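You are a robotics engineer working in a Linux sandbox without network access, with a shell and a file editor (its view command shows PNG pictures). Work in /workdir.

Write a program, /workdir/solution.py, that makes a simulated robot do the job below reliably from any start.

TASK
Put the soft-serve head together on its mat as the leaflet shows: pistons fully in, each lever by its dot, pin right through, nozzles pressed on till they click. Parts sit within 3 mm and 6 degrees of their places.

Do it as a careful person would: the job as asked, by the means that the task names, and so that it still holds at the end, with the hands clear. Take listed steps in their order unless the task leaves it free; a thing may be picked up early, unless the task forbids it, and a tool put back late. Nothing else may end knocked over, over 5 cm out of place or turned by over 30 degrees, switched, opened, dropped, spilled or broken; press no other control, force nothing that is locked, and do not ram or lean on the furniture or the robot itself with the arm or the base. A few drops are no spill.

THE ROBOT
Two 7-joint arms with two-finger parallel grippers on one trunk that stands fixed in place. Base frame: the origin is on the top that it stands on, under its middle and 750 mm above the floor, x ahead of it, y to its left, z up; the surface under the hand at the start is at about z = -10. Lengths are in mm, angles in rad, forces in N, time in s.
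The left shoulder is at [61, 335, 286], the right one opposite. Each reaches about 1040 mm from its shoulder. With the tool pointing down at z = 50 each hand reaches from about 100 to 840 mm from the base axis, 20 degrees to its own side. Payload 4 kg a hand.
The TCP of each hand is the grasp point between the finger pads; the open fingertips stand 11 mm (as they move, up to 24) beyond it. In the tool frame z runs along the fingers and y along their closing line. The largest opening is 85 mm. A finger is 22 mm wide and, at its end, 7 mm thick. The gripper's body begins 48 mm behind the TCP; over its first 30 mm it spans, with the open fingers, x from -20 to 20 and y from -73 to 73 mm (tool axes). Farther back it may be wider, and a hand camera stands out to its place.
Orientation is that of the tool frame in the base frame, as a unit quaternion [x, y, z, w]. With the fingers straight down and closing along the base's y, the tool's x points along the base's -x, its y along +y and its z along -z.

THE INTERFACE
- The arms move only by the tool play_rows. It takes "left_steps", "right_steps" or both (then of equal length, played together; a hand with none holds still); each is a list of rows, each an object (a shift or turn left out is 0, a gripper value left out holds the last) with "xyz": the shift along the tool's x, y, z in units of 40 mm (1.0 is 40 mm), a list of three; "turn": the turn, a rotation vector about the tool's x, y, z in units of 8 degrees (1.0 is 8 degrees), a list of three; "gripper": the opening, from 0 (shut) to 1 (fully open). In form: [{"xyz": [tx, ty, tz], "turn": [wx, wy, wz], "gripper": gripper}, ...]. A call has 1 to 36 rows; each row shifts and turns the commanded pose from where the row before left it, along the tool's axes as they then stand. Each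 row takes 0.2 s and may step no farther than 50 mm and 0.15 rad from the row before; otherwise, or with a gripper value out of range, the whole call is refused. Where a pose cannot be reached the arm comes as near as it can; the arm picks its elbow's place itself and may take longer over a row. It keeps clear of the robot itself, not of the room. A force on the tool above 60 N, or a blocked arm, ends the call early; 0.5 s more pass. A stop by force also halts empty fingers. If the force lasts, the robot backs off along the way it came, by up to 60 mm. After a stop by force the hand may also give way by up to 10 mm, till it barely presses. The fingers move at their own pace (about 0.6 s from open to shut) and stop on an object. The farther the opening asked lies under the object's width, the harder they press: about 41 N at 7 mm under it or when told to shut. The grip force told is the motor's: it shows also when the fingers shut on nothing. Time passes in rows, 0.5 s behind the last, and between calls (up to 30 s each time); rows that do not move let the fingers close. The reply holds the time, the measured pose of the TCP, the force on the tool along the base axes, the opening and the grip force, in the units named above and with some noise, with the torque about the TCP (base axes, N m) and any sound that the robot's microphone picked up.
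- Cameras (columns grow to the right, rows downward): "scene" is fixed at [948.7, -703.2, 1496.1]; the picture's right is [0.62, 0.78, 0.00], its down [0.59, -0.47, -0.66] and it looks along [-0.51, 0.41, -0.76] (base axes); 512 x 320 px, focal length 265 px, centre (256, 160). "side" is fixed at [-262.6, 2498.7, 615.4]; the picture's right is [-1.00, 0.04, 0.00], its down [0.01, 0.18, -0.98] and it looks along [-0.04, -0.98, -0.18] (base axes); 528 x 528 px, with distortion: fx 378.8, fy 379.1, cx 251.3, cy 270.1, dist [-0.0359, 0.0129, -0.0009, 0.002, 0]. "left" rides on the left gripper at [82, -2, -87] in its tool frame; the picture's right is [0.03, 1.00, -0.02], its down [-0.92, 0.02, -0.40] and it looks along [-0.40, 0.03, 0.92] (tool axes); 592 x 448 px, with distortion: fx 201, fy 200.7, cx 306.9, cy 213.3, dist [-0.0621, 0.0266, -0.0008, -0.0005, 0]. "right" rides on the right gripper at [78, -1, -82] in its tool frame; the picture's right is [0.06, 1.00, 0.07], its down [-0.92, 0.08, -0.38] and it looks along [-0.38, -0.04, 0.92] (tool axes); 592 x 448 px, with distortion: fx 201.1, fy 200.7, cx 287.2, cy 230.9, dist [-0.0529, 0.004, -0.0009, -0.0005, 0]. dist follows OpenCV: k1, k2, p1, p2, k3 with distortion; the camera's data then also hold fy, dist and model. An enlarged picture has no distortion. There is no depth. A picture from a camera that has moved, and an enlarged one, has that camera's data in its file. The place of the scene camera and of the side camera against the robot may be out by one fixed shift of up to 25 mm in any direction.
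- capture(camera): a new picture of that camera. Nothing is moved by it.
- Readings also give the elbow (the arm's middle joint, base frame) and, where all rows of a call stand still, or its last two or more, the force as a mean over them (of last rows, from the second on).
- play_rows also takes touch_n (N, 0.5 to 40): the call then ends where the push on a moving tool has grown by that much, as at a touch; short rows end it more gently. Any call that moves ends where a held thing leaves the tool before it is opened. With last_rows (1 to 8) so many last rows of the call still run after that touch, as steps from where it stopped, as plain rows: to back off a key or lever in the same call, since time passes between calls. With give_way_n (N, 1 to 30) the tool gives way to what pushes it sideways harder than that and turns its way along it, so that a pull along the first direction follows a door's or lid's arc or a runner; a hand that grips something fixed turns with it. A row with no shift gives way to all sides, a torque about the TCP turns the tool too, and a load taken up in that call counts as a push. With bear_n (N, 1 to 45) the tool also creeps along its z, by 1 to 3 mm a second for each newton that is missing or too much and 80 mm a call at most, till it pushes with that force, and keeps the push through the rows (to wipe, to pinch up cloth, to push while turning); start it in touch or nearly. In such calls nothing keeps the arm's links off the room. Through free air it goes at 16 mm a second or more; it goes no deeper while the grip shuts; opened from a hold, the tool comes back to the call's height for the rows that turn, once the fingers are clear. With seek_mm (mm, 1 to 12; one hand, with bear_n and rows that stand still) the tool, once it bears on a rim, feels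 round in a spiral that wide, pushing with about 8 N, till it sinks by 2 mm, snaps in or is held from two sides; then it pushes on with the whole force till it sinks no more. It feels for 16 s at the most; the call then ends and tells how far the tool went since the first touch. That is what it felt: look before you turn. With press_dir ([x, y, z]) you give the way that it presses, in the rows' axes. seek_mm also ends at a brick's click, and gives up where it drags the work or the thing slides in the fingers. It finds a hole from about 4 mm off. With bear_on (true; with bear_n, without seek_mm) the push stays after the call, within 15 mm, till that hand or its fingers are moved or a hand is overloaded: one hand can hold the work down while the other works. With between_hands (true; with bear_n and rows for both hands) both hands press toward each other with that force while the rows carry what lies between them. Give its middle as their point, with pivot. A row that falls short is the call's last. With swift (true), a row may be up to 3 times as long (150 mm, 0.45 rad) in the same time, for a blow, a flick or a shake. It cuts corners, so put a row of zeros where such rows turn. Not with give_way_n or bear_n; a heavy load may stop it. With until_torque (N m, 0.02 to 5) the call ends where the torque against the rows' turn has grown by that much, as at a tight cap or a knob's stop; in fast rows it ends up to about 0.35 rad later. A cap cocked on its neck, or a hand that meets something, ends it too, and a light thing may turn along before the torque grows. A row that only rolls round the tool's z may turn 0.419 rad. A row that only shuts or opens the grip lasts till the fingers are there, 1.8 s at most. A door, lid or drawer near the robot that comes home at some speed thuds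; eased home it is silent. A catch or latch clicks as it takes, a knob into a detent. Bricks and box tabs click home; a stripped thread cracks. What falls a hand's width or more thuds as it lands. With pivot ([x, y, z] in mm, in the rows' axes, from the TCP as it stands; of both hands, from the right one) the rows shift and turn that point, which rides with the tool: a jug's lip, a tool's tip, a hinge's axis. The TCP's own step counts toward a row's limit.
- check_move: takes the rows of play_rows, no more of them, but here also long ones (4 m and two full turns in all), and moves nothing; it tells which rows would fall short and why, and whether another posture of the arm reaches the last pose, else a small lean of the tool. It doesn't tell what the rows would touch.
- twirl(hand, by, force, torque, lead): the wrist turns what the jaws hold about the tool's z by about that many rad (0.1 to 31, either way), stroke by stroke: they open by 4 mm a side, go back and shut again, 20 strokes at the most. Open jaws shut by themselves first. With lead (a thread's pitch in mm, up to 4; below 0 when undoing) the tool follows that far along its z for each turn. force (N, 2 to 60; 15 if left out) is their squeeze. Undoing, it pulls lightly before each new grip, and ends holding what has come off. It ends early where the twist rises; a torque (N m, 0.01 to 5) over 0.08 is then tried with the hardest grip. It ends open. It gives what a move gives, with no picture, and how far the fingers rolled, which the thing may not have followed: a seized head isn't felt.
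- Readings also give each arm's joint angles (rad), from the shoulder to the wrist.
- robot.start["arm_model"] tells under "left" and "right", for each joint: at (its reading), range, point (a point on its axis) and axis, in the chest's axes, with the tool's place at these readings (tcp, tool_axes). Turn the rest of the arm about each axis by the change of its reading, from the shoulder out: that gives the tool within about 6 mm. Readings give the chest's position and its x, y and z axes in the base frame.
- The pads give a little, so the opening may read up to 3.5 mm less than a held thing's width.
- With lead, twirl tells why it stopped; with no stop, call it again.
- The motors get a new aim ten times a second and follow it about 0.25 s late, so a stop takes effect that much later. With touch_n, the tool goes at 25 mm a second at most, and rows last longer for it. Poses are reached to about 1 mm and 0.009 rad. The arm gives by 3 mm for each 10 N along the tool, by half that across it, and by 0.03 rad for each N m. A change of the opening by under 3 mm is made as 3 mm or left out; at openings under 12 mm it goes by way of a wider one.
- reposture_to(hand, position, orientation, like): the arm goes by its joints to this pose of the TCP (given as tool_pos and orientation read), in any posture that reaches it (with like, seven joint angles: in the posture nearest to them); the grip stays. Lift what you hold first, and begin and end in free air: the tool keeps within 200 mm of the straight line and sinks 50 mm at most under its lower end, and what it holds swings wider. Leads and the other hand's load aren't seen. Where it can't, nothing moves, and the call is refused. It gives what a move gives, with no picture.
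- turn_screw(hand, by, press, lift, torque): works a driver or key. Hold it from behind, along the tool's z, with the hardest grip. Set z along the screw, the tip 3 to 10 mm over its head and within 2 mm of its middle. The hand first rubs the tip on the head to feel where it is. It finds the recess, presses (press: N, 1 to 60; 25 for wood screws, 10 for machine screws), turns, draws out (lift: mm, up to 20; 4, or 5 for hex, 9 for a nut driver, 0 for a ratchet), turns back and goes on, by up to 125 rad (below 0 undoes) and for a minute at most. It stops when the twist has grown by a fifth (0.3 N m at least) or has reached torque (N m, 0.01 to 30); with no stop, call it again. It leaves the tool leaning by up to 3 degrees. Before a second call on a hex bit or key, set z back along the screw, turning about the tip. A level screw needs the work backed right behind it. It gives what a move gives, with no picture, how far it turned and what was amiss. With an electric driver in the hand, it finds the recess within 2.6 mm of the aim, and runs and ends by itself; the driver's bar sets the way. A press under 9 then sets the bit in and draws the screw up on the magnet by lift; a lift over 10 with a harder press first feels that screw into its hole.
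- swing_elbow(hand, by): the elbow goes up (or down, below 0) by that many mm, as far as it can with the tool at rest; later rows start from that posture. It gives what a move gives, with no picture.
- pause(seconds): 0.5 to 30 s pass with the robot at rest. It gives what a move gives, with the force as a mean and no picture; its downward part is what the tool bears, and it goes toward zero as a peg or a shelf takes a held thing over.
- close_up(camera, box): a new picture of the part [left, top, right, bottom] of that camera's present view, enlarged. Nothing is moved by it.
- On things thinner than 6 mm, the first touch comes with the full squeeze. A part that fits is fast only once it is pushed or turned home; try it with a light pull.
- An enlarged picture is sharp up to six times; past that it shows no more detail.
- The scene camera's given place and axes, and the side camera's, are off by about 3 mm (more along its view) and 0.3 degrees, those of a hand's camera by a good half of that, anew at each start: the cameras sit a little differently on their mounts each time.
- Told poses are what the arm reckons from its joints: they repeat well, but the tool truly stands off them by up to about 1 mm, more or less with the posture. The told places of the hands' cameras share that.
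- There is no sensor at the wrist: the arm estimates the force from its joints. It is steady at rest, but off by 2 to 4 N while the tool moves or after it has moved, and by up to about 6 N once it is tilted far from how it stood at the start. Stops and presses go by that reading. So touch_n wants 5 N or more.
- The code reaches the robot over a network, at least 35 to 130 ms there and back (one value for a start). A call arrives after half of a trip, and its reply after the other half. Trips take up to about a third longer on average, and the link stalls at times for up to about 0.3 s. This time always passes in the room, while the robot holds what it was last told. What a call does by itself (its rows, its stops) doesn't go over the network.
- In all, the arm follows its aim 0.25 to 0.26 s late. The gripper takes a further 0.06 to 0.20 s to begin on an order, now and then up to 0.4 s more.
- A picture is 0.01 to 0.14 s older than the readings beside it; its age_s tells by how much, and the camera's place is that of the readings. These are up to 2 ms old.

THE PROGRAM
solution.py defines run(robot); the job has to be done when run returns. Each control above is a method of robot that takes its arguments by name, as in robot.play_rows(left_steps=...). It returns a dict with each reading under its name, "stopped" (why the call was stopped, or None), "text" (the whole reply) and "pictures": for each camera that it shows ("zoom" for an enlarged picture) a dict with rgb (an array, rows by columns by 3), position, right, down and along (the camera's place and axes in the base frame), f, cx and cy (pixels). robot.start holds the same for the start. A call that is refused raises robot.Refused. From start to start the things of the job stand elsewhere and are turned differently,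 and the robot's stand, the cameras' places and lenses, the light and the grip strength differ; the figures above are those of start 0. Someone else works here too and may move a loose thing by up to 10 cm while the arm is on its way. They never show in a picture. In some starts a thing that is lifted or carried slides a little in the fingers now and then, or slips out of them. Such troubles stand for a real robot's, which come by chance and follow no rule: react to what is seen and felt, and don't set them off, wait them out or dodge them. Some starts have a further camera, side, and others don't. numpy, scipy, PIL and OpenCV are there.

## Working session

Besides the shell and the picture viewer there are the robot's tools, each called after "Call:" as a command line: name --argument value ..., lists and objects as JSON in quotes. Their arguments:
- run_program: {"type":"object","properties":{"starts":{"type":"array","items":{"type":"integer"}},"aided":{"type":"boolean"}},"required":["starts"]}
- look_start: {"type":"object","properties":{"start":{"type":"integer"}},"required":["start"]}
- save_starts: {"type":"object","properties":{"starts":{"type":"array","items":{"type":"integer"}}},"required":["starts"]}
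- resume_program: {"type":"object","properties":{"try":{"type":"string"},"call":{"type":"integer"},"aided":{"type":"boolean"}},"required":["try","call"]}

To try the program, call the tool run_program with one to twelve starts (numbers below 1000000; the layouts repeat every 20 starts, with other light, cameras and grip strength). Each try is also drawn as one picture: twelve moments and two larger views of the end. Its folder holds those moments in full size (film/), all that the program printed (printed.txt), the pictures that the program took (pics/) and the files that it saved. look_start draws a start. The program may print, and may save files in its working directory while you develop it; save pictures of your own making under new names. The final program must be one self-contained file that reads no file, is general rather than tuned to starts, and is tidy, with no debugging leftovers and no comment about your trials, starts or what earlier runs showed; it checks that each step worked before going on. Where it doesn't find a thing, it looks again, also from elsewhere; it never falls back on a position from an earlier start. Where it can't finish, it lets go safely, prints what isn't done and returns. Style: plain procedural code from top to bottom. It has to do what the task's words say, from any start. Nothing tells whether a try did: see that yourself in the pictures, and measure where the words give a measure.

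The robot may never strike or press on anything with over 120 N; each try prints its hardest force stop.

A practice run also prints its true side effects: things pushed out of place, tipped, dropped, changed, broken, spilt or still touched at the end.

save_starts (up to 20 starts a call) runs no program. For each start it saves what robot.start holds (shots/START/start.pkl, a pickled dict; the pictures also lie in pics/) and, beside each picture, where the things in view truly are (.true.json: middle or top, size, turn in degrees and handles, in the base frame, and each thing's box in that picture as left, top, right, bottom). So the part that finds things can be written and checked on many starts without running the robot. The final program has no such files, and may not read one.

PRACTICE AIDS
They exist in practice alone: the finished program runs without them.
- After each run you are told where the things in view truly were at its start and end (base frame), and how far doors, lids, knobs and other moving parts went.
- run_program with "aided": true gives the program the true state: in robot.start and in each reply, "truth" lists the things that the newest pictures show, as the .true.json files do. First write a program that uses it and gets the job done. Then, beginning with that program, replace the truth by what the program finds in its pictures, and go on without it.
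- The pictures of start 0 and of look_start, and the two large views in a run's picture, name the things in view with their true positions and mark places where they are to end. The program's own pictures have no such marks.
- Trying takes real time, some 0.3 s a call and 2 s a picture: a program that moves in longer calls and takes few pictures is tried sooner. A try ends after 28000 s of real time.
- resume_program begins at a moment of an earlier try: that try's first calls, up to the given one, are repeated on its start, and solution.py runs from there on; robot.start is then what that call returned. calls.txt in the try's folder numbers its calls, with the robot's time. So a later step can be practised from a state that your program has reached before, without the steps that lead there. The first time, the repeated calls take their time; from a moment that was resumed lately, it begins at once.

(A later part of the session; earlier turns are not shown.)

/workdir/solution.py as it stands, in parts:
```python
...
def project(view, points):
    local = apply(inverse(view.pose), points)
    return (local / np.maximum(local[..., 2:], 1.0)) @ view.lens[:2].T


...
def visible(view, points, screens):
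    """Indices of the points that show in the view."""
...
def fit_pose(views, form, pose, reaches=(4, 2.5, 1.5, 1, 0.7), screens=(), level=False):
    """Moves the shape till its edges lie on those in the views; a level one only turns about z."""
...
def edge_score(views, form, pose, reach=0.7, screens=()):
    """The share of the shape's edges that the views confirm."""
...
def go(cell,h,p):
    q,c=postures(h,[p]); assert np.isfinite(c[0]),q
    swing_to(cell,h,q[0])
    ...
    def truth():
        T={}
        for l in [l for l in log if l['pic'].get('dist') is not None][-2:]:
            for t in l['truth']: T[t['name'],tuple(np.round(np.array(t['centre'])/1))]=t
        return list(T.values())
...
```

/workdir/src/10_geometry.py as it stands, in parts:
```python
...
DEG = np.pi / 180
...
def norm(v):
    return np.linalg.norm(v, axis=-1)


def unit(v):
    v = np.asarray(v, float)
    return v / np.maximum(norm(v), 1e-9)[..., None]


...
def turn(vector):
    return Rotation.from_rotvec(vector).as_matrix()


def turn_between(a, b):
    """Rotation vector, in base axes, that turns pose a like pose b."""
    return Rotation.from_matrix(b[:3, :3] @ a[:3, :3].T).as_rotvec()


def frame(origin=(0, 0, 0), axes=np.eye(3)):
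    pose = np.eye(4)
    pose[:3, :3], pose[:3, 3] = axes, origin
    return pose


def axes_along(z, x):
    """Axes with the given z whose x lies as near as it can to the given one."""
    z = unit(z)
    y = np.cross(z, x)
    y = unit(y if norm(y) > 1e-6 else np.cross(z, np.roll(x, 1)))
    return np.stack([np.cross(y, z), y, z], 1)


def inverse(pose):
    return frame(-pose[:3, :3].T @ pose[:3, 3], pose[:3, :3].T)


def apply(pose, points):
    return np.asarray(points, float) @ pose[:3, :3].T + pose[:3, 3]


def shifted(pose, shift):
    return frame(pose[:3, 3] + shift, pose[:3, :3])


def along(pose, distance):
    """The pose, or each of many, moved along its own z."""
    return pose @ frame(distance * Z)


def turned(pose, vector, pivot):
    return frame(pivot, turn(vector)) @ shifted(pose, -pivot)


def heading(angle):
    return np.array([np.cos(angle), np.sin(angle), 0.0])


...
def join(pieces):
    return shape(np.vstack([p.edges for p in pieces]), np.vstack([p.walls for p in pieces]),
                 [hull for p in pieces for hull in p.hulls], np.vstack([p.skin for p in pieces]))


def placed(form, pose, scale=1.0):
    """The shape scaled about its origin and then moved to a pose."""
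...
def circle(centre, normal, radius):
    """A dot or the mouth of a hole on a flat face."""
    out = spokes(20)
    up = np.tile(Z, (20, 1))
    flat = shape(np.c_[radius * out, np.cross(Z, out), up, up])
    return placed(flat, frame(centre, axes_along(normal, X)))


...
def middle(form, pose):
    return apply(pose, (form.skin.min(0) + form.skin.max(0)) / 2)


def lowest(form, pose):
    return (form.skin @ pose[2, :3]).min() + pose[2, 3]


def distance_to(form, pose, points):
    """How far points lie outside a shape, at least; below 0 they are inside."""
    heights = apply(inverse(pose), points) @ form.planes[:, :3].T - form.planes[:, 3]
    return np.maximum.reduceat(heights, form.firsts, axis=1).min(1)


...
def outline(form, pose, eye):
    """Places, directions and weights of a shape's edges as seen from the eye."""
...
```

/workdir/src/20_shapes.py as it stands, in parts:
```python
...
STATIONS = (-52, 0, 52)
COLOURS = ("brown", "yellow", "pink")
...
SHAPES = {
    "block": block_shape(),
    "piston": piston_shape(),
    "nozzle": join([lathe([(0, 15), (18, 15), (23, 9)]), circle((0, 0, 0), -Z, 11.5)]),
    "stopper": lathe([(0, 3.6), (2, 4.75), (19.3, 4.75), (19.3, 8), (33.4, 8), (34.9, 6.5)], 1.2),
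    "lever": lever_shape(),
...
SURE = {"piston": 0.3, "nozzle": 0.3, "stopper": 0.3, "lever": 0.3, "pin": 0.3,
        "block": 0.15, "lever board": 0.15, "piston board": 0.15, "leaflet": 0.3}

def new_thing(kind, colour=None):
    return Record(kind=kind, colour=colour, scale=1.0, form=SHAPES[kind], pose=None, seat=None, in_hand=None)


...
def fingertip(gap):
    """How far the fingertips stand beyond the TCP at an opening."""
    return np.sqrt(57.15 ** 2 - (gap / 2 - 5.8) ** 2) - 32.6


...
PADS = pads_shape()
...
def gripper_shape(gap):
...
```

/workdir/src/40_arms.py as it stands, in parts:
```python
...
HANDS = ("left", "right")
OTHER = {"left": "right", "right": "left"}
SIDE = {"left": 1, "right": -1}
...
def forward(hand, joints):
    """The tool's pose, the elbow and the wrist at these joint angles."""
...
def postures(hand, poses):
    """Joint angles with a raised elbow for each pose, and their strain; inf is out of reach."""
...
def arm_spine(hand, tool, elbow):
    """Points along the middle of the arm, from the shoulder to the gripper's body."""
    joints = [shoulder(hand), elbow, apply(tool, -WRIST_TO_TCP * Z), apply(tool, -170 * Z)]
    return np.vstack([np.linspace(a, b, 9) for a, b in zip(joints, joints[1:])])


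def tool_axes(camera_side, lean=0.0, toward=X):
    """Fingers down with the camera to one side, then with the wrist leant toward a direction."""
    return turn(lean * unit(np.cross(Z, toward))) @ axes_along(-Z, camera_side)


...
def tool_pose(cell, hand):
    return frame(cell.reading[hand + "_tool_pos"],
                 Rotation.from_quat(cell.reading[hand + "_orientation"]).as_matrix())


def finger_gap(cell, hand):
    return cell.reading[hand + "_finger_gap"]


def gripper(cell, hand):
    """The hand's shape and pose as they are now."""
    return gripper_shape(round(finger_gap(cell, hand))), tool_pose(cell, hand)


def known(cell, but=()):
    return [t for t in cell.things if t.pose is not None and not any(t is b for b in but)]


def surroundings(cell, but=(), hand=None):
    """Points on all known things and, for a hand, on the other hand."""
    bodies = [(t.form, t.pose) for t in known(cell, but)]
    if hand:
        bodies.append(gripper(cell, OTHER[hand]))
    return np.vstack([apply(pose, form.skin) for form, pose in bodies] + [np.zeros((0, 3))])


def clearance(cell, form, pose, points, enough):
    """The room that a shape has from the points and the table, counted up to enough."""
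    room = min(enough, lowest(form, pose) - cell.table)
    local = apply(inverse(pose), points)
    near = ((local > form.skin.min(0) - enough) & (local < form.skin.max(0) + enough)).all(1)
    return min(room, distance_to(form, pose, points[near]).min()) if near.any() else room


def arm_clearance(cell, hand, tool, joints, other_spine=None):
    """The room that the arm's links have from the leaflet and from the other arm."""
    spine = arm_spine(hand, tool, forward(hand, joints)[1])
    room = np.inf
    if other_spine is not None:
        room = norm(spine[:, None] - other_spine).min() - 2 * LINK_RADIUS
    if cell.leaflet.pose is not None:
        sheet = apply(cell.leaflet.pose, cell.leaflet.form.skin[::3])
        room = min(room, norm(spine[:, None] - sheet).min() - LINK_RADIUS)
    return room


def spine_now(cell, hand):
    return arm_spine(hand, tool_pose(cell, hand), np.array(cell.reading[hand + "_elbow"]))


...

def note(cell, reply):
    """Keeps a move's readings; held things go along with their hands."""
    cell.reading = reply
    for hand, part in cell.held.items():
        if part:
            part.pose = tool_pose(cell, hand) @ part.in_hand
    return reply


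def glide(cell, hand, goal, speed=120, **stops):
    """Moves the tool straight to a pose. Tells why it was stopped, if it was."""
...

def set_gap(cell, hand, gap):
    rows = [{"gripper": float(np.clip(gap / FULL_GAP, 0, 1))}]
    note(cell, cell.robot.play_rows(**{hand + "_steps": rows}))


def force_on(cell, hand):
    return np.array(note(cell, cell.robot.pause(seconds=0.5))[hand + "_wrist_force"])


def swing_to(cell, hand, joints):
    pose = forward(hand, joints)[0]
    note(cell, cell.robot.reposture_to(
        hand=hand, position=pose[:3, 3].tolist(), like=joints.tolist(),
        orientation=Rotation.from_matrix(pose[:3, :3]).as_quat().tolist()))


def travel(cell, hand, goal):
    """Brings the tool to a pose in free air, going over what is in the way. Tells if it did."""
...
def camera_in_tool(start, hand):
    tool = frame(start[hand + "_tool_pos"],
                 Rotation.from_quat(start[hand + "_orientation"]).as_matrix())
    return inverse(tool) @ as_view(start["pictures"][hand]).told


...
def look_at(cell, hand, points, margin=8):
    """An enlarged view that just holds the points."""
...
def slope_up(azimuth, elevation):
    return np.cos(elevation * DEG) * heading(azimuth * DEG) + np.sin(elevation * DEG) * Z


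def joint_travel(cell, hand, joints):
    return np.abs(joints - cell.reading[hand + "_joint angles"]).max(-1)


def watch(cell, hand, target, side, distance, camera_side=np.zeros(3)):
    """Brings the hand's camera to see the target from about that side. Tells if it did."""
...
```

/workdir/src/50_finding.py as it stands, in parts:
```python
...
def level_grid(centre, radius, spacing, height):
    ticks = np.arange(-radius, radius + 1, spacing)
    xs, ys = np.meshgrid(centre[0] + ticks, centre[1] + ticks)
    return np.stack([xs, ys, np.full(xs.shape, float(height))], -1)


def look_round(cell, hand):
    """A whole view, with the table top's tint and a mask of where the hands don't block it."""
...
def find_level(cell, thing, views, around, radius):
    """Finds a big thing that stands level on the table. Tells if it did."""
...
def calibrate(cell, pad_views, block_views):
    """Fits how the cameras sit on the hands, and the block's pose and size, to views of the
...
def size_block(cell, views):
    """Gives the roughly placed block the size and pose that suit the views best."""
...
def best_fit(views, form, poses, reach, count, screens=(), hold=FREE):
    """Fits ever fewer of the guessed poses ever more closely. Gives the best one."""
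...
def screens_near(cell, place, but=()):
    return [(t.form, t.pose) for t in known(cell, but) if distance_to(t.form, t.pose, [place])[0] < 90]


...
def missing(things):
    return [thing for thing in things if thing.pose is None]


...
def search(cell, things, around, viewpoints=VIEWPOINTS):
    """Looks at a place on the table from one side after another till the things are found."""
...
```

```bash
cd /workdir && sed -i 's/^def along(pose, distance):/def advanced(pose, distance):/' src/10_geometry.py && cat > src/60_planning.py <<'E'
# ---------------------------------------------------------------- choosing grips
# Where a part may be gripped: height on its axis, its width there, and angles of the tool
# (0 comes along the axis from the outer end, 90 from the side).

GRIP_PLACES = {
    "piston": [(88, 22, (45, 60, 75, 90)), (36, 22, (60, 90, 120)), (12, 22, (135, 180))],
    "nozzle": [(13, 30, (30, 45, 60, 75, 90)), (9, 30, (105, 120, 135, 180))],
    "stopper": [(28, 16, (0, 15, 30, 45, 60, 90)), (8, 9.5, (90, 135, 180))],
    "lever": [(66, 17, (0, 15, 30, 45, 60, 90)), (40, 17, (60, 75, 90, 105, 120))],
    "pin": [(z, 16 if z > 154 else 5.6, (60, 75, 90, 105, 120)) for z in (162, 112, 85, 62)],
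}
PAD_SPOTS = [(0, 9, 0.0), (0, 6, 0.15), (0, 3, 0.7), (0, 1, 1.5), (6.5, 4.5, 0.8), (-6.5, 4.5, 0.8)]
ROLLS = np.array([frame(axes=turn(angle * DEG * Z)) for angle in range(0, 360, 15)])
STROKE = {"piston": 66, "nozzle": 12, "stopper": 19.3, "lever": 20, "pin": 154}
MAY_LET_GO = {"piston": (0,), "nozzle": (0, 4), "stopper": (0, 9), "lever": (0,), "pin": (0, 60, 88, 110)}
STANDOFF, HOVER = 4, 50


def tool_on_axis(height, angle, flip, across, depth, width):
    """The tool's pose, in a part's frame, with a spot of its pads on the part's axis."""
    toward = -np.cos(angle * DEG) * Z - np.sin(angle * DEG) * X
    axes = np.stack([np.cross(flip * Y, toward), flip * Y, toward], 1)
    return frame(height * Z, axes) @ frame((-across, 0, depth - fingertip(width)))


def grips_of(part):
    grips = []
    for height, width, angles in GRIP_PLACES[part.kind]:
        for angle, flip, (across, depth, cost) in itertools.product(angles, (1, -1), PAD_SPOTS):
            tool = tool_on_axis(height * part.scale, angle, flip, across, depth, width * part.scale)
            unseen_tip = tool[2, 0] > 0 and part.kind in ("piston", "pin")
            if across == 0 or 40 < angle % 90 < 65:
                grips.append(Record(tool=tool, width=width * part.scale, cost=cost + unseen_tip))
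    return grips


def awkwardness(hand, tools, most_lean=62):
    """A cost for each tool pose: how much it leans and strains the arm; inf is out of reach."""
    lean = np.arccos(np.clip(-tools[..., 2, 2], -1, 1))
    costs, fair = np.full(lean.shape, np.inf), lean < most_lean * DEG
    if fair.any():
        costs[fair] = postures(hand, tools[fair])[1] + 1.5 * lean[fair] ** 2
    return costs


def seat_pose(cell, part):
    return cell.block.pose @ part.seat


def placing_costs(cell, hand, part, tools):
    """Costs of seating the part with these tool poses on it, for each roll that it may end in."""
    seats = seat_pose(cell, part) @ (ROLLS[:1] if part.kind == "lever" else ROLLS)
    start = advanced(seats, STROKE[part.kind] * part.scale + STANDOFF) @ tools[..., None, :, :]
    ends = (frame(HOVER * Z) @ start, seats @ tools[..., None, :, :])
    return np.maximum(*(awkwardness(hand, end) for end in ends))


def best_placing(cell, hand, part, tool, width):
    """The roll with which to seat a part so held, and how far short of home to let it go."""
    costs = placing_costs(cell, hand, part, tool)
    points = surroundings(cell, [part], near=seat_pose(cell, part))
    for short, i in itertools.product(MAY_LET_GO[part.kind], np.argsort(costs)[:3]):
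        seat = seat_pose(cell, part) @ ROLLS[i]
        outs = np.linspace(short, STROKE[part.kind], 3) * part.scale
        rooms = (clearance(cell, gripper_shape(round(width + spare)), advanced(seat, out) @ tool, points, 2)
                 for out in outs for spare in (0, 12))
        if np.isfinite(costs[i]) and all(room > 0.8 for room in rooms):
            return Record(roll=ROLLS[i], short=short * part.scale)
    return None


def can_grip(cell, part, tool, width, opening, elbow_room):
    """Whether the fingers can close on the lying part without meeting its support or neighbours."""
    pose, floor = part.pose @ tool, max(cell.table, lowest(part.form, part.pose))
    opened, closed = gripper_shape(round(width + opening)), gripper_shape(round(width))
    if min(lowest(closed, pose), lowest(opened, pose)) < floor + 1:
        return False
    if distance_to(opened, tool, part.form.skin).min() < 1.5:
        return False
    if (distance_to(closed, tool, part.form.skin) < -1.5).any():
        return False
    for thing in known(cell, [part]):
        wanted = {"lever board": 0.7, "piston board": 0.7, "leaflet": 12, "block": 2}.get(thing.kind, elbow_room)
        points = apply(thing.pose, thing.form.skin)
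        if any(clearance(cell, form, pose, points, wanted + 1, floor=False) < wanted for form in (opened, closed)):
            return False
    return True


def best_handover(cell, giver, part, tool, width):
    """Where a part so held can be offered, and how the other hand then takes it to seat it."""
    taker, grips = OTHER[giver], grips_of(part)
    takes = ROLLS @ np.array([grip.tool for grip in grips])[:, None]
    costs = placing_costs(cell, taker, part, takes if part.kind == "lever" else takes[:, :1]).min(-1)
    costs = costs + np.array([grip.cost for grip in grips])[:, None] + 2 * (takes[..., :3, 2] @ tool[:3, 2]) ** 2
    giver_skin = apply(tool, gripper_shape(round(width + 14)).skin)
    giver_skin = np.vstack([giver_skin, apply(tool, gripper_shape(round(width)).skin)])
    tried = 0
    for i, j in zip(*np.unravel_index(np.argsort(costs, axis=None), costs.shape)):
        if np.isinf(costs[i, j]) or tried > 5:
            break
        forms = [gripper_shape(round(grips[i].width + spare)) for spare in (0, 18)]
        if all(distance_to(form, takes[i, j], giver_skin).min() > 2.5 for form in forms):
            if best_placing(cell, taker, part, takes[i, j], grips[i].width):
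                tried += 1
                offer = best_offer(cell, part, {giver: tool, taker: takes[i, j]})
                if offer is not None:
                    return Record(offer=offer, tool=takes[i, j], width=grips[i].width)
    return None


def all_tool_turns(leans):
    return np.array([frame(axes=tool_axes(heading(side * DEG), lean * DEG, heading(toward * DEG)))
                     for lean in leans for toward in range(0, 360, 30 if lean else 360)
                     for side in range(0, 360, 20)])


def best_offer(cell, part, tools):
    """A pose of the part in the air at which both hands can hold it as given."""
    points = surroundings(cell, [part])
    places = [(x, cell.block.pose[1, 3] / 2 + y, z) for x in (470, 560) for y in (-110, 0, 110) for z in (130, 190)]
    turns = all_tool_turns((15, 30, 45, 60, 75)) @ frame(axes=tools["left"][:3, :3].T)
    poses = np.vstack([frame(place) @ turns @ frame(-middle(part.form, np.eye(4))) for place in places])
    costs = poses[:, 2, 3] / 200
    for hand in HANDS:
        fair = np.isfinite(costs)
        costs[fair] += awkwardness(hand, advanced(poses[fair] @ tools[hand], -HOVER / 2), 80)
    for pose in poses[np.argsort(costs)[:min(60, np.isfinite(costs).sum())]]:
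        held = {hand: pose @ tools[hand] for hand in HANDS}
        ways = {hand: postures(hand, [held[hand], advanced(held[hand], -HOVER)]) for hand in HANDS}
        spine = arm_spine("right", held["right"], forward("right", ways["right"][0][0])[1])
        rooms = [clearance(cell, part.form, pose, points, 25)]
        for hand, (joints, strain) in ways.items():
            rooms += [clearance(cell, gripper_shape(40), held[hand], points, 25), 30 - strain.max(),
                      arm_clearance(cell, hand, held[hand], joints[0], spine if hand == "left" else None)]
        if min(rooms) >= 25:
            return pose
    return None


def best_pick(cell, part):
    """The hand and grip to pick the part with: one that can seat it, else one that can hand it
    over, else any by which it can be laid down afresh."""
    grips = grips_of(part)
    tools = ROLLS @ np.array([grip.tool for grip in grips])[:, None]
    tools_to_seat = tools if part.kind == "lever" else tools[:, :1]
    cautions = [(16, 4, 0.0), (9, 1.5, 0.4), (7, -3, 5.0)]
    costs = []
    for hand in HANDS:
        pick = np.maximum(awkwardness(hand, part.pose @ tools), awkwardness(hand, advanced(part.pose @ tools, -HOVER)))
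        pick += np.array([grip.cost for grip in grips])[:, None]
        seat = placing_costs(cell, hand, part, tools_to_seat).min(-1)
        costs.append([[pick + rest + extra for _, _, extra in cautions] for rest in (seat, 3.5, 12)])
    costs, verdicts = np.array(costs), {}
    order = np.argsort(costs, axis=None)[:np.isfinite(costs).sum()]
    for h, way, caution, i, j in zip(*np.unravel_index(order, costs.shape)):
        hand, tool, width = HANDS[h], tools[i, j], grips[i].width
        key = (h, way, i, j if part.kind == "lever" and way == 0 else 0)
        if verdicts.get(key, True) and can_grip(cell, part, tool, width, *cautions[caution][:2]):
            verdicts[key] = way == 2 or (best_placing, best_handover)[way](cell, hand, part, tool, width)
            if verdicts[key]:
                return Record(hand=hand, tool=tool, width=width, opening=width + cautions[caution][0])
    return None


def best_push(cell, hand, face, stroke, but=(), besides=()):
    """The pose at which shut fingertips touch a face, to push it along its -z or to back it.

    Besides are further (shape, pose) pairs to keep clear of.
    """
    touches = [tool_on_axis(0, 0, 1, 0, 0, 0)]
    touches += [tool_on_axis(0, angle, flip, -11 * flip, 0, 0) for angle in (25, 40, 55, 70, 82) for flip in (1, -1)]
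    tools = (face @ ROLLS[:, None] @ np.array(touches)).reshape(-1, 4, 4)
    way = [frame(-share * stroke * face[:3, 2]) for share in (0, 0.5, 1)]
    costs = np.max([awkwardness(hand, move @ tools) for move in way + [frame(HOVER * Z)]], 0)
    costs += 0.2 * joint_travel(cell, hand, postures(hand, tools)[0])
    points = surroundings(cell, but, near=face)
    others = np.vstack([apply(pose, form.skin) for form, pose in besides] + [np.zeros((0, 3))])
    for tool in tools[np.argsort(costs)[:np.isfinite(costs).sum()]]:
        if all(clearance(cell, gripper_shape(0), move @ shifted(tool, 2 * face[:3, 2]), points, 2) > 0.5 for move in way):
            if clearance(cell, gripper_shape(0), tool, others, 22, floor=False) >= 22:
                return tool
    return None


def best_rest(cell, hand, part):
    """A tool pose that lays the held part low on a free spot of the table."""
    form, points = gripper_shape(round(finger_gap(cell, hand)) + 12), surroundings(cell, [part], hand)
    turns = all_tool_turns((0, 15, 30, 45, 60))
    centres = np.array([middle(part.form, t @ part.in_hand) for t in turns])
    depths = np.array([min(lowest(form, t) - 1, lowest(part.form, t @ part.in_hand)) for t in turns])
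    spots = level_grid((520, 0), 520, 40, cell.table)[:, 9:-9].reshape(-1, 3)
    spots = [spot for spot in spots if norm(points[:, :2] - spot[:2]).min() > 75
             and norm(spot - cell.block.pose[:3, 3]) > 210]
    for spot in sorted(spots, key=lambda spot: norm(spot - part.pose[:3, 3]))[:12]:
        tools = turns.copy()
        tools[:, :3, 3] = spot - np.c_[centres[:, :2], depths]
        costs = awkwardness(hand, tools) + 0.6 * (centres[:, 2] - depths)
        for tool in tools[np.argsort(costs)[:min(8, np.isfinite(costs).sum())]]:
            if clearance(cell, form, tool, points, 15, floor=False) >= 15:
                return tool
    return None


E
cat > src/70_handling.py <<'E'
# ---------------------------------------------------------------- handling parts

def name_of(part):
    return f"{part.colour} lever" if part.kind == "lever" else part.kind


def skin_of(thing):
    return apply(thing.pose, thing.form.skin)


def stand_aside(cell, hand):
    axes = tool_axes(heading(45 * DEG * SIDE[hand]), 20 * DEG, SIDE[hand] * Y)
    return any(travel(cell, hand, frame((520, y * SIDE[hand], z), axes)) for y, z in ((470, 220), (400, 340)))


def make_way(cell, hand, tools):
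    """Takes the other hand away if it would be near this one at any of these poses."""
    other_form, other_pose = gripper(cell, OTHER[hand])
    points = apply(other_pose, other_form.skin)
    rooms = [min(clearance(cell, gripper_shape(50), tool, points, 20, floor=False),
                 arm_clearance(cell, hand, tool, joints, spine_now(cell, OTHER[hand]), leaflet=False))
             for tool, joints in zip(tools, postures(hand, tools)[0])]
    if min(rooms) < 20:
        stand_aside(cell, OTHER[hand])


def reach(cell, hand, goal):
    if not (travel(cell, hand, goal) or stand_aside(cell, OTHER[hand]) and travel(cell, hand, goal)):
        raise Setback(f"the {hand} hand finds no free way")


def follow(cell, thing, views, guesses, hold):
    """Updates a thing's pose from views of it. Tells whether it is about where it was thought."""
    screens = screens_near(cell, middle(thing.form, thing.pose), [thing])
    pose = best_fit(views, thing.form, guesses, 3.5, 6, screens, hold)
    thing.score = edge_score(views, thing.form, pose, 0.7, screens)
    if thing.score > SURE[thing.kind]:
        thing.pose = pose
    return thing.score > SURE[thing.kind]


def nudges(pose, size):
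    return [shifted(pose, shift) for shift in level_grid((0, 0), size, 3, 0).reshape(-1, 3)]


def find_part(cell, part):
    """Looks for a part round where it was last seen, then all over the table."""
    part.pose = None
    search(cell, [part], part.last_seen, VIEWPOINTS[:4])
    places = [np.array([x, y, 0]) for x in (450, 720) for y in (-480, -160, 160, 480)]
    for place in sorted(places, key=lambda place: norm(place - part.last_seen)):
        search(cell, [part], place, VIEWPOINTS[:2])
    if part.pose is None:
        raise Setback(f"the {name_of(part)} is not to be seen")


def lose(part, why):
    part.last_seen, part.pose, part.seated = middle(part.form, part.pose), None, False
    return Setback(f"the {name_of(part)} {why}")


def close_on(cell, hand, part, tool, width):
    """Goes in from the hover to the grip and shuts the fingers. Tells if they hold the part."""
    goal = part.pose @ tool
    glide(cell, hand, advanced(goal, -12))
    glide(cell, hand, goal, 25, touch_n=12)
    set_gap(cell, hand, 0)
    return abs(finger_gap(cell, hand) - width + 0.7) < 3.2


def pick_up(cell, part):
    """Takes the part from where it lies. Tells which hand has it."""
    plan = best_pick(cell, part)
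    if plan is None:
        raise lose(part, "lies where the fingers can't get at it")
    hand, planned = plan.hand, part.pose
    hover = advanced(planned @ plan.tool, -HOVER)
    make_way(cell, hand, [hover, planned @ plan.tool])
    set_gap(cell, hand, max(plan.opening, 50))
    reach(cell, hand, hover)
    if not follow(cell, part, [look_at(cell, hand, skin_of(part), 12)], nudges(part.pose, 3), CLOSE):
        raise lose(part, "is no longer where it lay")
    set_gap(cell, hand, plan.opening)
    if not close_on(cell, hand, part, plan.tool, plan.width):
        let_go(cell, hand, plan.opening)
        raise lose(part, "didn't come between the fingers")
    grab(cell, hand, part, plan.tool)
    glide(cell, hand, shifted(tool_pose(cell, hand), HOVER * Z), 80)
    return hand


def grab(cell, hand, part, tool):
    cell.held = {hand: part, OTHER[hand]: None}
    part.in_hand, part.width = inverse(tool), finger_gap(cell, hand)


def let_go(cell, hand, opening):
    """Opens the fingers and draws them back."""
    cell.held[hand] = None
    set_gap(cell, hand, opening)
    glide(cell, hand, advanced(tool_pose(cell, hand), -HOVER))


def check_grip(cell, hand, part, views):
    """Measures how the part sits in the fingers, in which it may have slid or swung."""
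    tool = tool_pose(cell, hand)
    pads = apply(tool, (fingertip(part.width) - 6) * Z)
    slips = (turned(shifted(part.pose, tool[:3, :3] @ (x, 0, z)), angle * DEG * tool[:3, 1], pads)
             for x in range(-12, 13, 4) for z in range(-8, 13, 4) for angle in range(-40, 41, 5))
    before = part.pose
    if not follow(cell, part, views, [before], CLOSE) or part.score < 1.3 * SURE[part.kind]:
        if not follow(cell, part, views, [part.pose, *slips], FREE):
            raise Setback(f"the {name_of(part)} doesn't sit in the fingers as thought")
    part.in_hand = inverse(tool) @ part.pose


def hand_over(cell, giver, part):
    """Passes the part to the other hand, in a grip by which that can seat it."""
    taker, plan = OTHER[giver], best_handover(cell, giver, part, inverse(part.in_hand), part.width)
    if plan is None:
        raise Setback(f"the {name_of(part)} can't be seated or passed on as it is held")
    offer = plan.offer @ inverse(part.in_hand)
    make_way(cell, giver, [offer, advanced(offer, 60)])
    reach(cell, giver, offer)
    set_gap(cell, taker, plan.width + 18)
    if not travel(cell, taker, advanced(part.pose @ plan.tool, -HOVER)):
        raise Setback(f"the {taker} hand finds no free way to the other")
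    check_grip(cell, giver, part, [look_at(cell, taker, skin_of(part))])
    if not close_on(cell, taker, part, plan.tool, plan.width):
        let_go(cell, taker, plan.width + 18)
        raise Setback(f"the {taker} hand didn't get hold of the {name_of(part)}")
    opening = part.width + 14
    grab(cell, taker, part, plan.tool)
    let_go(cell, giver, opening)
    return taker


def lay_down(cell, hand, part):
    """Lays the held part on the table, to be found and taken afresh."""
    rest = best_rest(cell, hand, part)
    if rest is None:
        raise Setback(f"there is no free spot for the {name_of(part)}")
    reach(cell, hand, shifted(rest, 35 * Z))
    glide(cell, hand, rest, 20, touch_n=6)
    let_go(cell, hand, part.width + 12)
    lose(part, "was laid down")


def fetch(cell, part):
    """Gets the part into a hand that can seat it. Gives that hand and how it will."""
    if part.pose is None:
        find_part(cell, part)
    hand = pick_up(cell, part)
    for _ in range(3):
        check_grip(cell, hand, part, [look_at(cell, hand, skin_of(part))])
        if placing := best_placing(cell, hand, part, inverse(part.in_hand), part.width):
            return hand, placing
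        hand = hand_over(cell, hand, part)
    raise Setback(f"the {name_of(part)} can't be seated as it is held")


E
cat > src/80_job.py <<'E'
# ---------------------------------------------------------------- seating parts

def follow_block(cell, view):
    """Updates the block's pose, and that of the parts in it, from a view. Tells if it shows there."""
    found = follow(cell, cell.block, [view], nudges(cell.block.pose, 6), STANDING)
    for part in cell.parts:
        if part.seated:
            part.pose = seat_pose(cell, part)
    return found


def anchored(cell, view):
    """The view with its camera's place corrected so that it sees the block where that is known to be."""
    block = cell.block
    screens = screens_near(cell, block.pose[:3, 3], [block])
    seen = fit_pose([view], block.form, block.pose, (3.5, 2.5, 1.5, 1, 0.7), screens, LEVEL)
    view.pose = block.pose @ inverse(seen) @ view.pose
    return view


def aim(cell, hand, part, placing, watchers):
    """Lines the held part up before its seat, by where the cameras see it against the block."""
    def start():
        return advanced(seat_pose(cell, part) @ placing.roll, STROKE[part.kind] * part.scale + STANDOFF)

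    for _ in range(4):
        scene = np.vstack([skin_of(part), apply(seat_pose(cell, part), part.form.skin)])
        views = [look_at(cell, h, scene, 22) for h in [hand] + watchers]
        if not follow_block(cell, views[0]):
            raise Setback("the block is no longer where it stood")
        check_grip(cell, hand, part, [anchored(cell, view) for view in views])
        error = norm(apply(start(), part.form.skin) - skin_of(part)).max()
        settle(cell, hand, start() @ inverse(part.in_hand))
        if error < 1.2:
            return


E
python - <<'E'
p='/workdir/src/40_arms.py';s=open(p).read()
s=s.replace('''def surroundings(cell, but=(), hand=None):
    """Points on all known things and, for a hand, on the other hand."""''','''def surroundings(cell, but=(), hand=None, near=None):
    """Points on the known things, or those near a pose, and for a hand on the other hand."""''')
s=s.replace('''    return np.vstack([apply(pose, form.skin) for form, pose in bodies] + [np.zeros((0, 3))])
''','''    points = np.vstack([apply(pose, form.skin) for form, pose in bodies] + [np.zeros((0, 3))])
    return points if near is None else points[norm(points - near[:3, 3]) < 400]
''')
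s=s.replace("def clearance(cell, form, pose, points, enough):","def clearance(cell, form, pose, points, enough, floor=True):")
s=s.replace("    room = min(enough, lowest(form, pose) - cell.table)\n","    room = min(enough, lowest(form, pose) - cell.table) if floor else enough\n")
s=s.replace("other_spine=None):","other_spine=None, leaflet=True):").replace("    if cell.leaflet.pose is not None:","    if leaflet and cell.leaflet.pose is not None:")
s=s.replace('''def note(cell, reply):
    """Keeps a move's readings; held things go along with their hands."""
    cell.reading = reply
    for hand, part in cell.held.items():
        if part:
            part.pose = tool_pose(cell, hand) @ part.in_hand
    return reply
''','''class Setback(Exception):
    """A step didn't work out; it may be tried again."""


def note(cell, reply):
    """Keeps a move's readings. A held part goes along with its hand, unless it has slipped out."""
    cell.reading = reply
    for hand, part in cell.held.items():
        if part:
            part.pose = tool_pose(cell, hand) @ part.in_hand
            if finger_gap(cell, hand) < 0.3 * part.width:
                cell.held[hand] = None
                raise lose(part, "slipped out of the fingers")
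    return reply
''')
s=s.replace('''def set_gap(''','''def settle(cell, hand, goal):
    """Brings the tool exactly to a pose that it is near."""
    for _ in range(4):
        glide(cell, hand, goal, 40)
        if norm(tool_pose(cell, hand)[:3, 3] - goal[:3, 3]) < 0.25:
            break


def set_gap(''')
open(p,'w').write(s)
p='/workdir/src/20_shapes.py';s=open(p).read()
s=s.replace('''def new_thing(kind, colour=None):
    return Record(kind=kind, colour=colour, scale=1.0, form=SHAPES[kind], pose=None, seat=None, in_hand=None)
''','''def new_thing(kind, colour=None, scale=1.0, seat=None):
    """A thing of the job; its pose is None while it isn't known. A part's seat is in the block's frame."""
    return Record(kind=kind, colour=colour, scale=scale, form=placed(SHAPES[kind], np.eye(4), scale),
                  pose=None, seat=seat, seated=False)
''')
open(p,'w').write(s)
E
cat > src/85_survey.py <<'E'
# ---------------------------------------------------------------- the job

def rise_to_overview(cell):
    for hand in HANDS:
        tool = tool_pose(cell, hand)
        glide(cell, hand, shifted(tool, max(0, 335 - tool[2, 3]) * Z), 200)
        glide(cell, hand, frame((490, 330 * SIDE[hand], 350), tool[:3, :3]), 200)
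    for hand in HANDS:
        outward = heading(100 * DEG * SIDE[hand])
        overview = frame((560, 250 * SIDE[hand], 330), tool_axes(heading(70 * DEG * SIDE[hand]), 32 * DEG, outward))
        swing_to(cell, hand, postures(hand, [overview])[0][0])


def survey_block(cell):
    """Finds the block and the leaflet, and from the block the job's size and the table's height."""
    block, pad_views = cell.block, []
    for hand in HANDS:
        pad_views.append(look_at(cell, hand, apply(tool_pose(cell, hand), PADS.skin), 6))
        pad_views[-1].screens = []
    calibrate(cell, pad_views, [])
    wides = [look_round(cell, hand) for hand in HANDS]
    if not find_level(cell, block, wides, (570, 0), 300):
        raise Setback("the block is not to be seen")
    find_level(cell, cell.leaflet, wides, block.pose[:3, 3] - 180 * X, 260)
    views = [look_at(cell, hand, skin_of(block), 20) for hand in HANDS]
    for azimuth, elevation, distance, camera_side in ((115, 56, 250, 70), (60, 64, 220, -15)):
        for hand in HANDS:
            if watch(cell, hand, middle(block.form, block.pose), slope_up(azimuth * SIDE[hand], elevation),
                     distance, 2 * heading(camera_side * DEG * SIDE[hand])):
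                views.append(look_at(cell, hand, skin_of(block), 15))
    size_block(cell, views)
    calibrate(cell, pad_views, views)
    block.score = edge_score(views, block.form, block.pose)
    cell.table = block.pose[2, 3] - 6


def list_parts(scale):
    """The parts in the leaflet's order, each with its seat."""
    def part(kind, colour, origin, axis):
        return new_thing(kind, colour, scale, frame(scale * np.array(origin), axes_along(axis, X)))

    return ([part("piston", "white", (x, -30, 24), Y) for x in STATIONS]
            + [part("nozzle", "black", (x, -36, 24), -Y) for x in STATIONS]
            + [part("stopper", "blue", (x, -15, 28.7), Z) for x in (-26, 26)]
            + [part("lever", colour, (x, 24, 48), Z) for x, colour in zip(STATIONS, COLOURS)]
            + [part("pin", "steel", (-79, 28, 59), X)])


def survey_parts(cell):
    """Finds the two drying boards and the parts on and about them."""
    scale = cell.block.scale
    cell.parts = list_parts(scale)
    cell.things += cell.parts
    for board, side, kinds in (("piston board", 1, ("piston", "pin")), ("lever board", -1, ("nozzle", "stopper", "lever"))):
        things = [new_thing(board, scale=scale)] + [part for part in cell.parts if part.kind in kinds]
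        cell.things.append(things[0])
        for thing in things:
            thing.last_seen = apply(cell.block.pose, (30, 290 * side, 0))
        search(cell, things, things[0].last_seen)


def new_cell(robot):
    block, leaflet = new_thing("block"), new_thing("leaflet")
    return Record(robot=robot, reading=robot.start, table=-7.0, block=block, leaflet=leaflet,
                  things=[block, leaflet], parts=[], held=dict.fromkeys(HANDS),
                  mount={hand: np.zeros(6) for hand in HANDS},
                  camera={hand: camera_in_tool(robot.start, hand) for hand in HANDS})


E
cat > dev/trace.py <<'E'


# ======== development tracing
import pickle, time, traceback
np.set_printoptions(precision=2, suppress=True, linewidth=200)
_LOG = open('log.txt', 'w'); _S = Record(depth=0, cell=None, n=0, truth={}, k=0)
def LOG(*a):
    t = _S.cell.reading.get('time_s', 0) if _S.cell else 0
    print(f'{t:6.1f} #{_S.n} c{time.process_time():.0f} ' + '. ' * _S.depth, *a, file=_LOG); _LOG.flush()
def _fmt(a):
    if isinstance(a, Record):
        if hasattr(a, 'robot'): return ''
        if hasattr(a, 'kind'): return name_of(a)
        if hasattr(a, 'rgb'): return 'view'
        return '{' + ' '.join(f'{k}={_fmt(v)}' for k, v in vars(a).items()) + '}'
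    if isinstance(a, np.ndarray):
        return f'<{np.round(a[:3,3],1)} z{a[:3,2]} x{a[:3,0]}>' if a.shape == (4, 4) else str(a) if a.size < 8 else f'arr{a.shape}'
    if isinstance(a, (list, tuple)): return '[' + ' '.join(map(_fmt, a)) + ']' if len(a) < 4 else f'list{len(a)}'
    return f'{a:.2f}' if isinstance(a, float) else str(a)
def _wrap(name, enter=True, after=None):
    if name not in globals(): return
    f = globals()[name]
    def g(*a, **k):
        if enter: LOG(name, *[_fmt(x) for x in a], k or '')
        _S.depth += 1
        try: r = f(*a, **k)
        finally: _S.depth -= 1
        if after: after(r, *a, **k)
        elif not enter or r is not None: LOG(name, *([] if enter else [_fmt(x) for x in a[:3]]), '->', _fmt(r))
        return r
    globals()[name] = g
def _terr(t):
    n = {'pin': 'pivot pin', 'nozzle': 'star nozzle', 'stopper': 'air bleed stopper', 'block': 'dispenser block'}.get(t.kind, name_of(t))
    if t.pose is None or n not in _S.truth: return ''
    c = middle(t.form, t.pose); return 'err' + str(min((c - x for x in _S.truth[n]), key=norm))
def _draw(tag, views, thing):
    if thing.pose is None: return
    for i, view in enumerate(views):
        im = getattr(view, 'im', None)
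        if im is None: im = view.im = view.rgb[:, :, ::-1].copy()
        P, D, W = outline(thing.form, thing.pose, view.pose[:3, 3]); P = P[W > 0]
        for p in project(view, P[visible(view, P, [(thing.form, thing.pose)])]):
            cv2.circle(im, tuple(int(x) for x in np.round(p * 16)), 12, (255, 0, 255) if thing.seat is not None else (255, 128, 0), -1, cv2.LINE_AA, 4)
        cv2.imwrite(f'o{view.n:04d}.jpg', im, [cv2.IMWRITE_JPEG_QUALITY, 80])
def _rel(cell, t):
    if t.seat is None or t.pose is None: return ''
    r = inverse(seat_pose(cell, t)) @ t.pose
    return f'seat{r[:3,3]} tilt{r[:2,2]/DEG}' + (f' roll{r[1,0]/DEG:.1f}' if t.kind == 'lever' else '') if norm(r[:2, 3]) < 25 else ''
def _follow(r, cell, t, views, guesses, hold):
    LOG('follow', name_of(t), r, f'{t.score:.2f}', [v.n for v in views], len(guesses), 'moved', middle(t.form, t.pose) - middle(t.form, guesses[len(guesses) // 2 if len(guesses) < 100 else 0]),
        f'{norm(turn_between(guesses[0], t.pose))/DEG:.1f}deg', _terr(t), _rel(cell, t)); _draw('f', views, t)
def _recognise(r, cell, t, ss):
    if getattr(t, 'score', None) is not None:
        LOG('recognise', name_of(t), f'{t.score:.2f}', [s.view.n for s in ss], _fmt(t.pose), _terr(t)); _draw('r', [s.view for s in ss], t); t.score = None
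def _glide(r, cell, hand, goal, *a, **k):
    x = {k: v for k, v in cell.reading.items() if not k.startswith(('left_', 'right_', 'chest', 'text', 'truth', 'pictures', 'time', 'left joints', 'right joints', 'head')) and v is not None}
    if k or x: LOG('glide', hand, a, k, 'off', tool_pose(cell, hand)[:3, 3] - goal[:3, 3], 'F', np.array(cell.reading[hand + '_wrist_force']), x or '')
def _view(v, *a): v.n = _S.n
def _cell(c, robot): _S.cell = c; c.robot = _Robot(robot)
class _Robot:
    def __init__(s, r): s.r = r; s.start = r.start; s.Refused = r.Refused
    def __getattr__(s, k):
        def g(**kw):
            try: r = getattr(s.r, k)(**kw)
            except s.Refused as e: _S.n += 1; LOG('REFUSED', k, str(e)[:200]); raise
            _S.n += 1
            for n in {t['name'] for t in r.get('truth') or []}: _S.truth[n] = [np.array(t['centre']) for t in r['truth'] if t['name'] == n]
            snd = {a: b for a, b in r.items() if 'sound' in a.lower() and b}
            if snd or (r.get('stopped') and k != 'play_rows'): LOG('HEARD', k, snd, r.get('stopped'))
            return r
        return g
for _n in 'search find_part pick_up hand_over lay_down aim stand_aside let_go press_home brace insert fit_part recover'.split(): _wrap(_n)
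for _n in 'best_pick find_level watch close_on shortfall'.split(): _wrap(_n, False)
_wrap('follow', False, _follow); _wrap('recognise', False, _recognise); _wrap('glide', False, _glide); _wrap('hand_view', False, _view); _wrap('new_cell', False, _cell)
_wrap('grab', False, lambda r, c, h, p, t: LOG('grab', h, p.width)); _wrap('lose', False, lambda r, p, w: LOG('LOSE', r))
_wrap('survey_block', False, lambda r, c: LOG('block', _fmt(c.block.pose), f'{c.block.scale*166:.1f} {c.block.score:.2f}', _terr(c.block), c.mount))
E
cat > dev/x3.py <<'E'
def run(robot):
    cell = new_cell(robot); rise_to_overview(cell); survey_block(cell); survey_parts(cell)
    LOG('missing', [name_of(p) for p in missing(cell.things)])
    for part in (cell.parts[1], cell.parts[4], cell.parts[6], cell.parts[9], cell.parts[11]):
        try:
            if part.kind == 'pin': part.seat = part.seat
            hand, placing = fetch(cell, part); other = OTHER[hand]; LOG(_fmt(placing))
            S = lambda out: advanced(seat_pose(cell, part) @ placing.roll, out) @ inverse(part.in_hand)
            full = STROKE[part.kind] * part.scale + STANDOFF
            watchers = []; br = None
            make_way(cell, hand, [S(0), S(full), shifted(S(full), 40 * Z)])
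            reach(cell, hand, shifted(S(full + 6), 30 * Z)); glide(cell, hand, S(full + 2))
            if part.kind in ('piston', 'nozzle'):
                face = cell.block.pose @ frame(part.scale * np.array((0, -48 if part.kind == 'piston' else 64, 24)), axes_along(-part.seat[:3, 2], X))
                br = best_push(cell, other, face, 0, [], [(gripper_shape(45), S(o)) for o in (0, full)] + [(gripper_shape(45), advanced(S(0), -50))]); LOG('brace', _fmt(br))
                set_gap(cell, other, 0); reach(cell, other, shifted(br, 35 * Z + 12 * face[:3, 2])); glide(cell, other, shifted(br, 5 * face[:3, 2])); settle(cell, other, shifted(br, 0.5 * face[:3, 2]))
            elif watch(cell, other, apply(part.pose, 5 * Z), unit(SIDE[other] * cell.block.pose[:3, 1] + 0.8 * Z), 260): watchers = [other]
            aim(cell, hand, part, placing, watchers)
            f0 = force_on(cell, hand); A = seat_pose(cell, part)[:3, :3]; g0 = np.array(cell.reading[other + '_wrist_force'])
            outs = {'piston': [55, 30, 10, 5, 2, 0, -2, -4, -6, -8], 'nozzle': [10, 7, 4, 2, 0, -2, -4, -6, -8, -10, -12], 'stopper': [15, 10, 6, 3, 0, -2, -4, -6, -8], 'lever': [16, 10, 4, 0, -2, -4],
                    'pin': [140, 125, 110, 88, 75, 60, 30, 10, 5, 2, 0, -2, -4]}[part.kind]
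            for o in outs:
                if placing.short and o < placing.short: break
                glide(cell, hand, S(o), 20); f = (np.array(cell.reading[hand + '_wrist_force']) - f0) @ A
                LOG('out', o, _rel(cell, part), 'F', f, 'other', (np.array(cell.reading[other + '_wrist_force']) - g0) @ A, finger_gap(cell, hand))
                if norm(f) > 42: break
            v = look_at(cell, hand, skin_of(part), 30); follow_block(cell, v); follow(cell, part, [v], [advanced(part.pose, d) for d in range(-9, 10, 3)], CLOSE)
            glide(cell, hand, shifted(tool_pose(cell, hand), A[:, 2] * max(0, f[2]) * 0.25), 20)
            let_go(cell, hand, part.width + 12)
            if br is not None: glide(cell, other, shifted(br, 50 * Z + 25 * face[:3, 2]))
            set_gap(cell, hand, 60)
            v = look_at(cell, hand, skin_of(part), 30); follow_block(cell, v); follow(cell, part, [v], [advanced(part.pose, d) for d in range(-9, 10, 3)], CLOSE)
            part.seated = placing.short == 0
        except Setback as e:
            LOG('SETBACK', e); print(e)
            for h in HANDS:
                if cell.held[h]: lay_down(cell, h, part)
E
cat src/*.py dev/trace.py dev/x3.py > solution.py; python -c "
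import runpy;runpy.run_path('solution.py')"; rm -f log.txt
```

```text
(no output)
```

Call:
run_program --starts '[1,9]' --aided true

```text
start 1: the program crashed; ended at 278 s after 135 calls; force stops 0; side effects: head lever yellow is still touched; picture: runs/012_start1/film.png
truly, at the start (base frame, mm): piston middle [608.0, 169.0, 25.0], turned 161.0 degrees; piston middle [542.0, 191.0, 25.0], turned 161.0 degrees; piston middle [476.0, 213.0, 25.0], turned 161.0 degrees; pivot pin middle [573.0, 286.0, 25.0], turned -109.0 degrees; brown lever middle [445.0, -389.0, 14.0], turned -14.0 degrees; yellow lever middle [645.0, -474.0, 16.0], turned -118.0 degrees; pink lever middle [578.0, -493.0, 57.0], turned 147.0 degrees; air bleed stopper middle [471.0, -455.0, 25.0], turned 33.0 degrees; air bleed stopper middle [591.0, -421.0, 25.0], turned -22.0 degrees; star nozzle middle [652.0, -351.0, 26.0], turned -99.0 degrees; star nozzle middle [586.0, -340.0, 26.0], turned 167.0 degrees; star nozzle middle [513.0, -325.0, 26.0], turned 79.0 degrees; lever drying board middle [570.0, -399.0, 18.0], turned 77.0 degrees; soft-serve head leaflet middle [267.0, -54.0, 132.0], turned 99.0 degrees; piston drying board middle [552.0, 222.0, 13.0], turned 71.0 degrees; dispenser block middle [551.0, -119.0, 38.0], turned 1.0 degrees
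truly, at the end (base frame, mm): piston middle [609.0, 168.0, 25.0], turned 161.0 degrees; piston middle [542.0, 191.0, 25.0], turned 161.0 degrees; piston middle [476.0, 213.0, 25.0], turned 161.0 degrees; pivot pin middle [573.0, 286.0, 25.0], turned -109.0 degrees; brown lever middle [445.0, -390.0, 14.0], turned -13.0 degrees; yellow lever middle [370.0, 322.0, 71.0], turned 78.0 degrees; pink lever middle [579.0, -493.0, 57.0], turned 147.0 degrees; air bleed stopper middle [472.0, -456.0, 25.0], turned 33.0 degrees; air bleed stopper middle [591.0, -421.0, 25.0], turned -21.0 degrees; star nozzle middle [652.0, -351.0, 27.0], turned -99.0 degrees; star nozzle middle [587.0, -340.0, 27.0], turned 167.0 degrees; star nozzle middle [514.0, -326.0, 27.0], turned 80.0 degrees; piston drying board middle [552.0, 222.0, 13.0], turned 71.0 degrees; lever drying board middle [571.0, -400.0, 18.0], turned 77.0 degrees; dispenser block middle [551.0, -119.0, 38.0], turned 1.0 degrees; soft-serve head leaflet middle [267.0, -54.0, 132.0], turned 99.0 degrees
the piston didn't come between the fingers
the nozzle didn't come between the fingers
the stopper is no longer where it lay
the yellow lever doesn't sit in the fingers as thought
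Traceback (most recent call last):
  File "solution.py", line 1626, in run
    aim(cell, hand, part, placing, watchers)
    ~~~^^^^^^^^^^^^^^^^^^^^^^^^^^^^^^^^^^^^^
  File "solution.py", line 1558, in g
    try: r = f(*a, **k)
             ~^^^^^^^^^
  File "solution.py", line 1457, in aim
    check_grip(cell, hand, part, [anchored(cell, view) for view in views])
    ~~~~~~~~~~^^^^^^^^^^^^^^^^^^^^^^^^^^^^^^^^^^^^^^^^^^^^^^^^^^^^^^^^^^^^
  File "solution.py", line 1378, in check_grip
    raise Setback(f"the {name_of(part)} doesn't sit in the fingers as thought")
<run_path>.Setback: the yellow lever doesn't sit in the fingers as thought

During handling of the above exception, another exception occurred:

Traceback (most recent call last):
  File "solution.py", line 1645, in run
    if cell.held[h]: lay_down(cell, h, part)
                     ~~~~~~~~^^^^^^^^^^^^^^^
  File "solution.py", line 1558, in g
    try: r = f(*a, **k)
             ~^^^^^^^^^
  File "solution.py", line 1408, in lay_down
    reach(cell, hand, shifted(rest, 35 * Z))
    ~~~~~^^^^^^^^^^^^^^^^^^^^^^^^^^^^^^^^^^^
  File "solution.py", line 1294, in reach
    raise Setback(f"the {hand} hand finds no free way")
<run_path>.Setback: the left hand finds no free way

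start 9: the program ran to its end; ended at 371 s after 205 calls; force stops 0; side effects: none; picture: runs/012_start9/film.png
truly, at the start (base frame, mm): piston middle [652.0, 182.0, 22.0], turned 161.0 degrees; piston middle [579.0, 207.0, 22.0], turned 161.0 degrees; piston middle [506.0, 233.0, 22.0], turned 161.0 degrees; pivot pin middle [614.0, 312.0, 22.0], turned -109.0 degrees; brown lever middle [567.0, -395.0, 13.0], turned -154.0 degrees; yellow lever middle [713.0, -403.0, 24.0], turned -157.0 degrees; pink lever middle [624.0, -358.0, 13.0], turned 28.0 degrees; air bleed stopper middle [502.0, -429.0, 23.0], turned 160.0 degrees; air bleed stopper middle [644.0, -338.0, 13.0], turned -150.0 degrees; star nozzle middle [655.0, -289.0, 24.0], turned 10.0 degrees; star nozzle middle [579.0, -303.0, 24.0], turned 10.0 degrees; star nozzle middle [503.0, -317.0, 24.0], turned 2.0 degrees; dispenser block middle [553.0, -97.0, 36.0], turned 3.0 degrees; piston drying board middle [590.0, 241.0, 9.0], turned 71.0 degrees; soft-serve head leaflet middle [273.0, -111.0, 127.0], turned 97.0 degrees; lever drying board middle [594.0, -369.0, 15.0], turned 100.0 degrees
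truly, at the end (base frame, mm): piston middle [652.0, 182.0, 22.0], turned 161.0 degrees; piston middle [402.0, 297.0, 6.0], turned 53.0 degrees; piston middle [506.0, 233.0, 22.0], turned 161.0 degrees; pivot pin middle [361.0, 241.0, 12.0], turned 88.0 degrees; brown lever middle [567.0, -395.0, 13.0], turned -154.0 degrees; yellow lever middle [325.0, 233.0, 2.0], turned 45.0 degrees; pink lever middle [624.0, -358.0, 13.0], turned 28.0 degrees; air bleed stopper middle [359.0, -407.0, 3.0], turned 0.0 degrees; air bleed stopper middle [644.0, -338.0, 13.0], turned -150.0 degrees; star nozzle middle [655.0, -289.0, 24.0], turned 10.0 degrees; star nozzle middle [579.0, -303.0, 24.0], turned 10.0 degrees; star nozzle middle [554.0, -129.0, 25.0], turned 2.0 degrees; dispenser block middle [551.0, -78.0, 36.0], turned 4.0 degrees; rubber bar mat middle [552.0, -76.0, -3.0], turned 93.0 degrees; piston drying board middle [590.0, 241.0, 9.0], turned 71.0 degrees; lever drying board middle [594.0, -369.0, 15.0], turned 100.0 degrees
the left hand finds no free way
the block is no longer where it stood
the left hand finds no free way
the block is no longer where it stood
```

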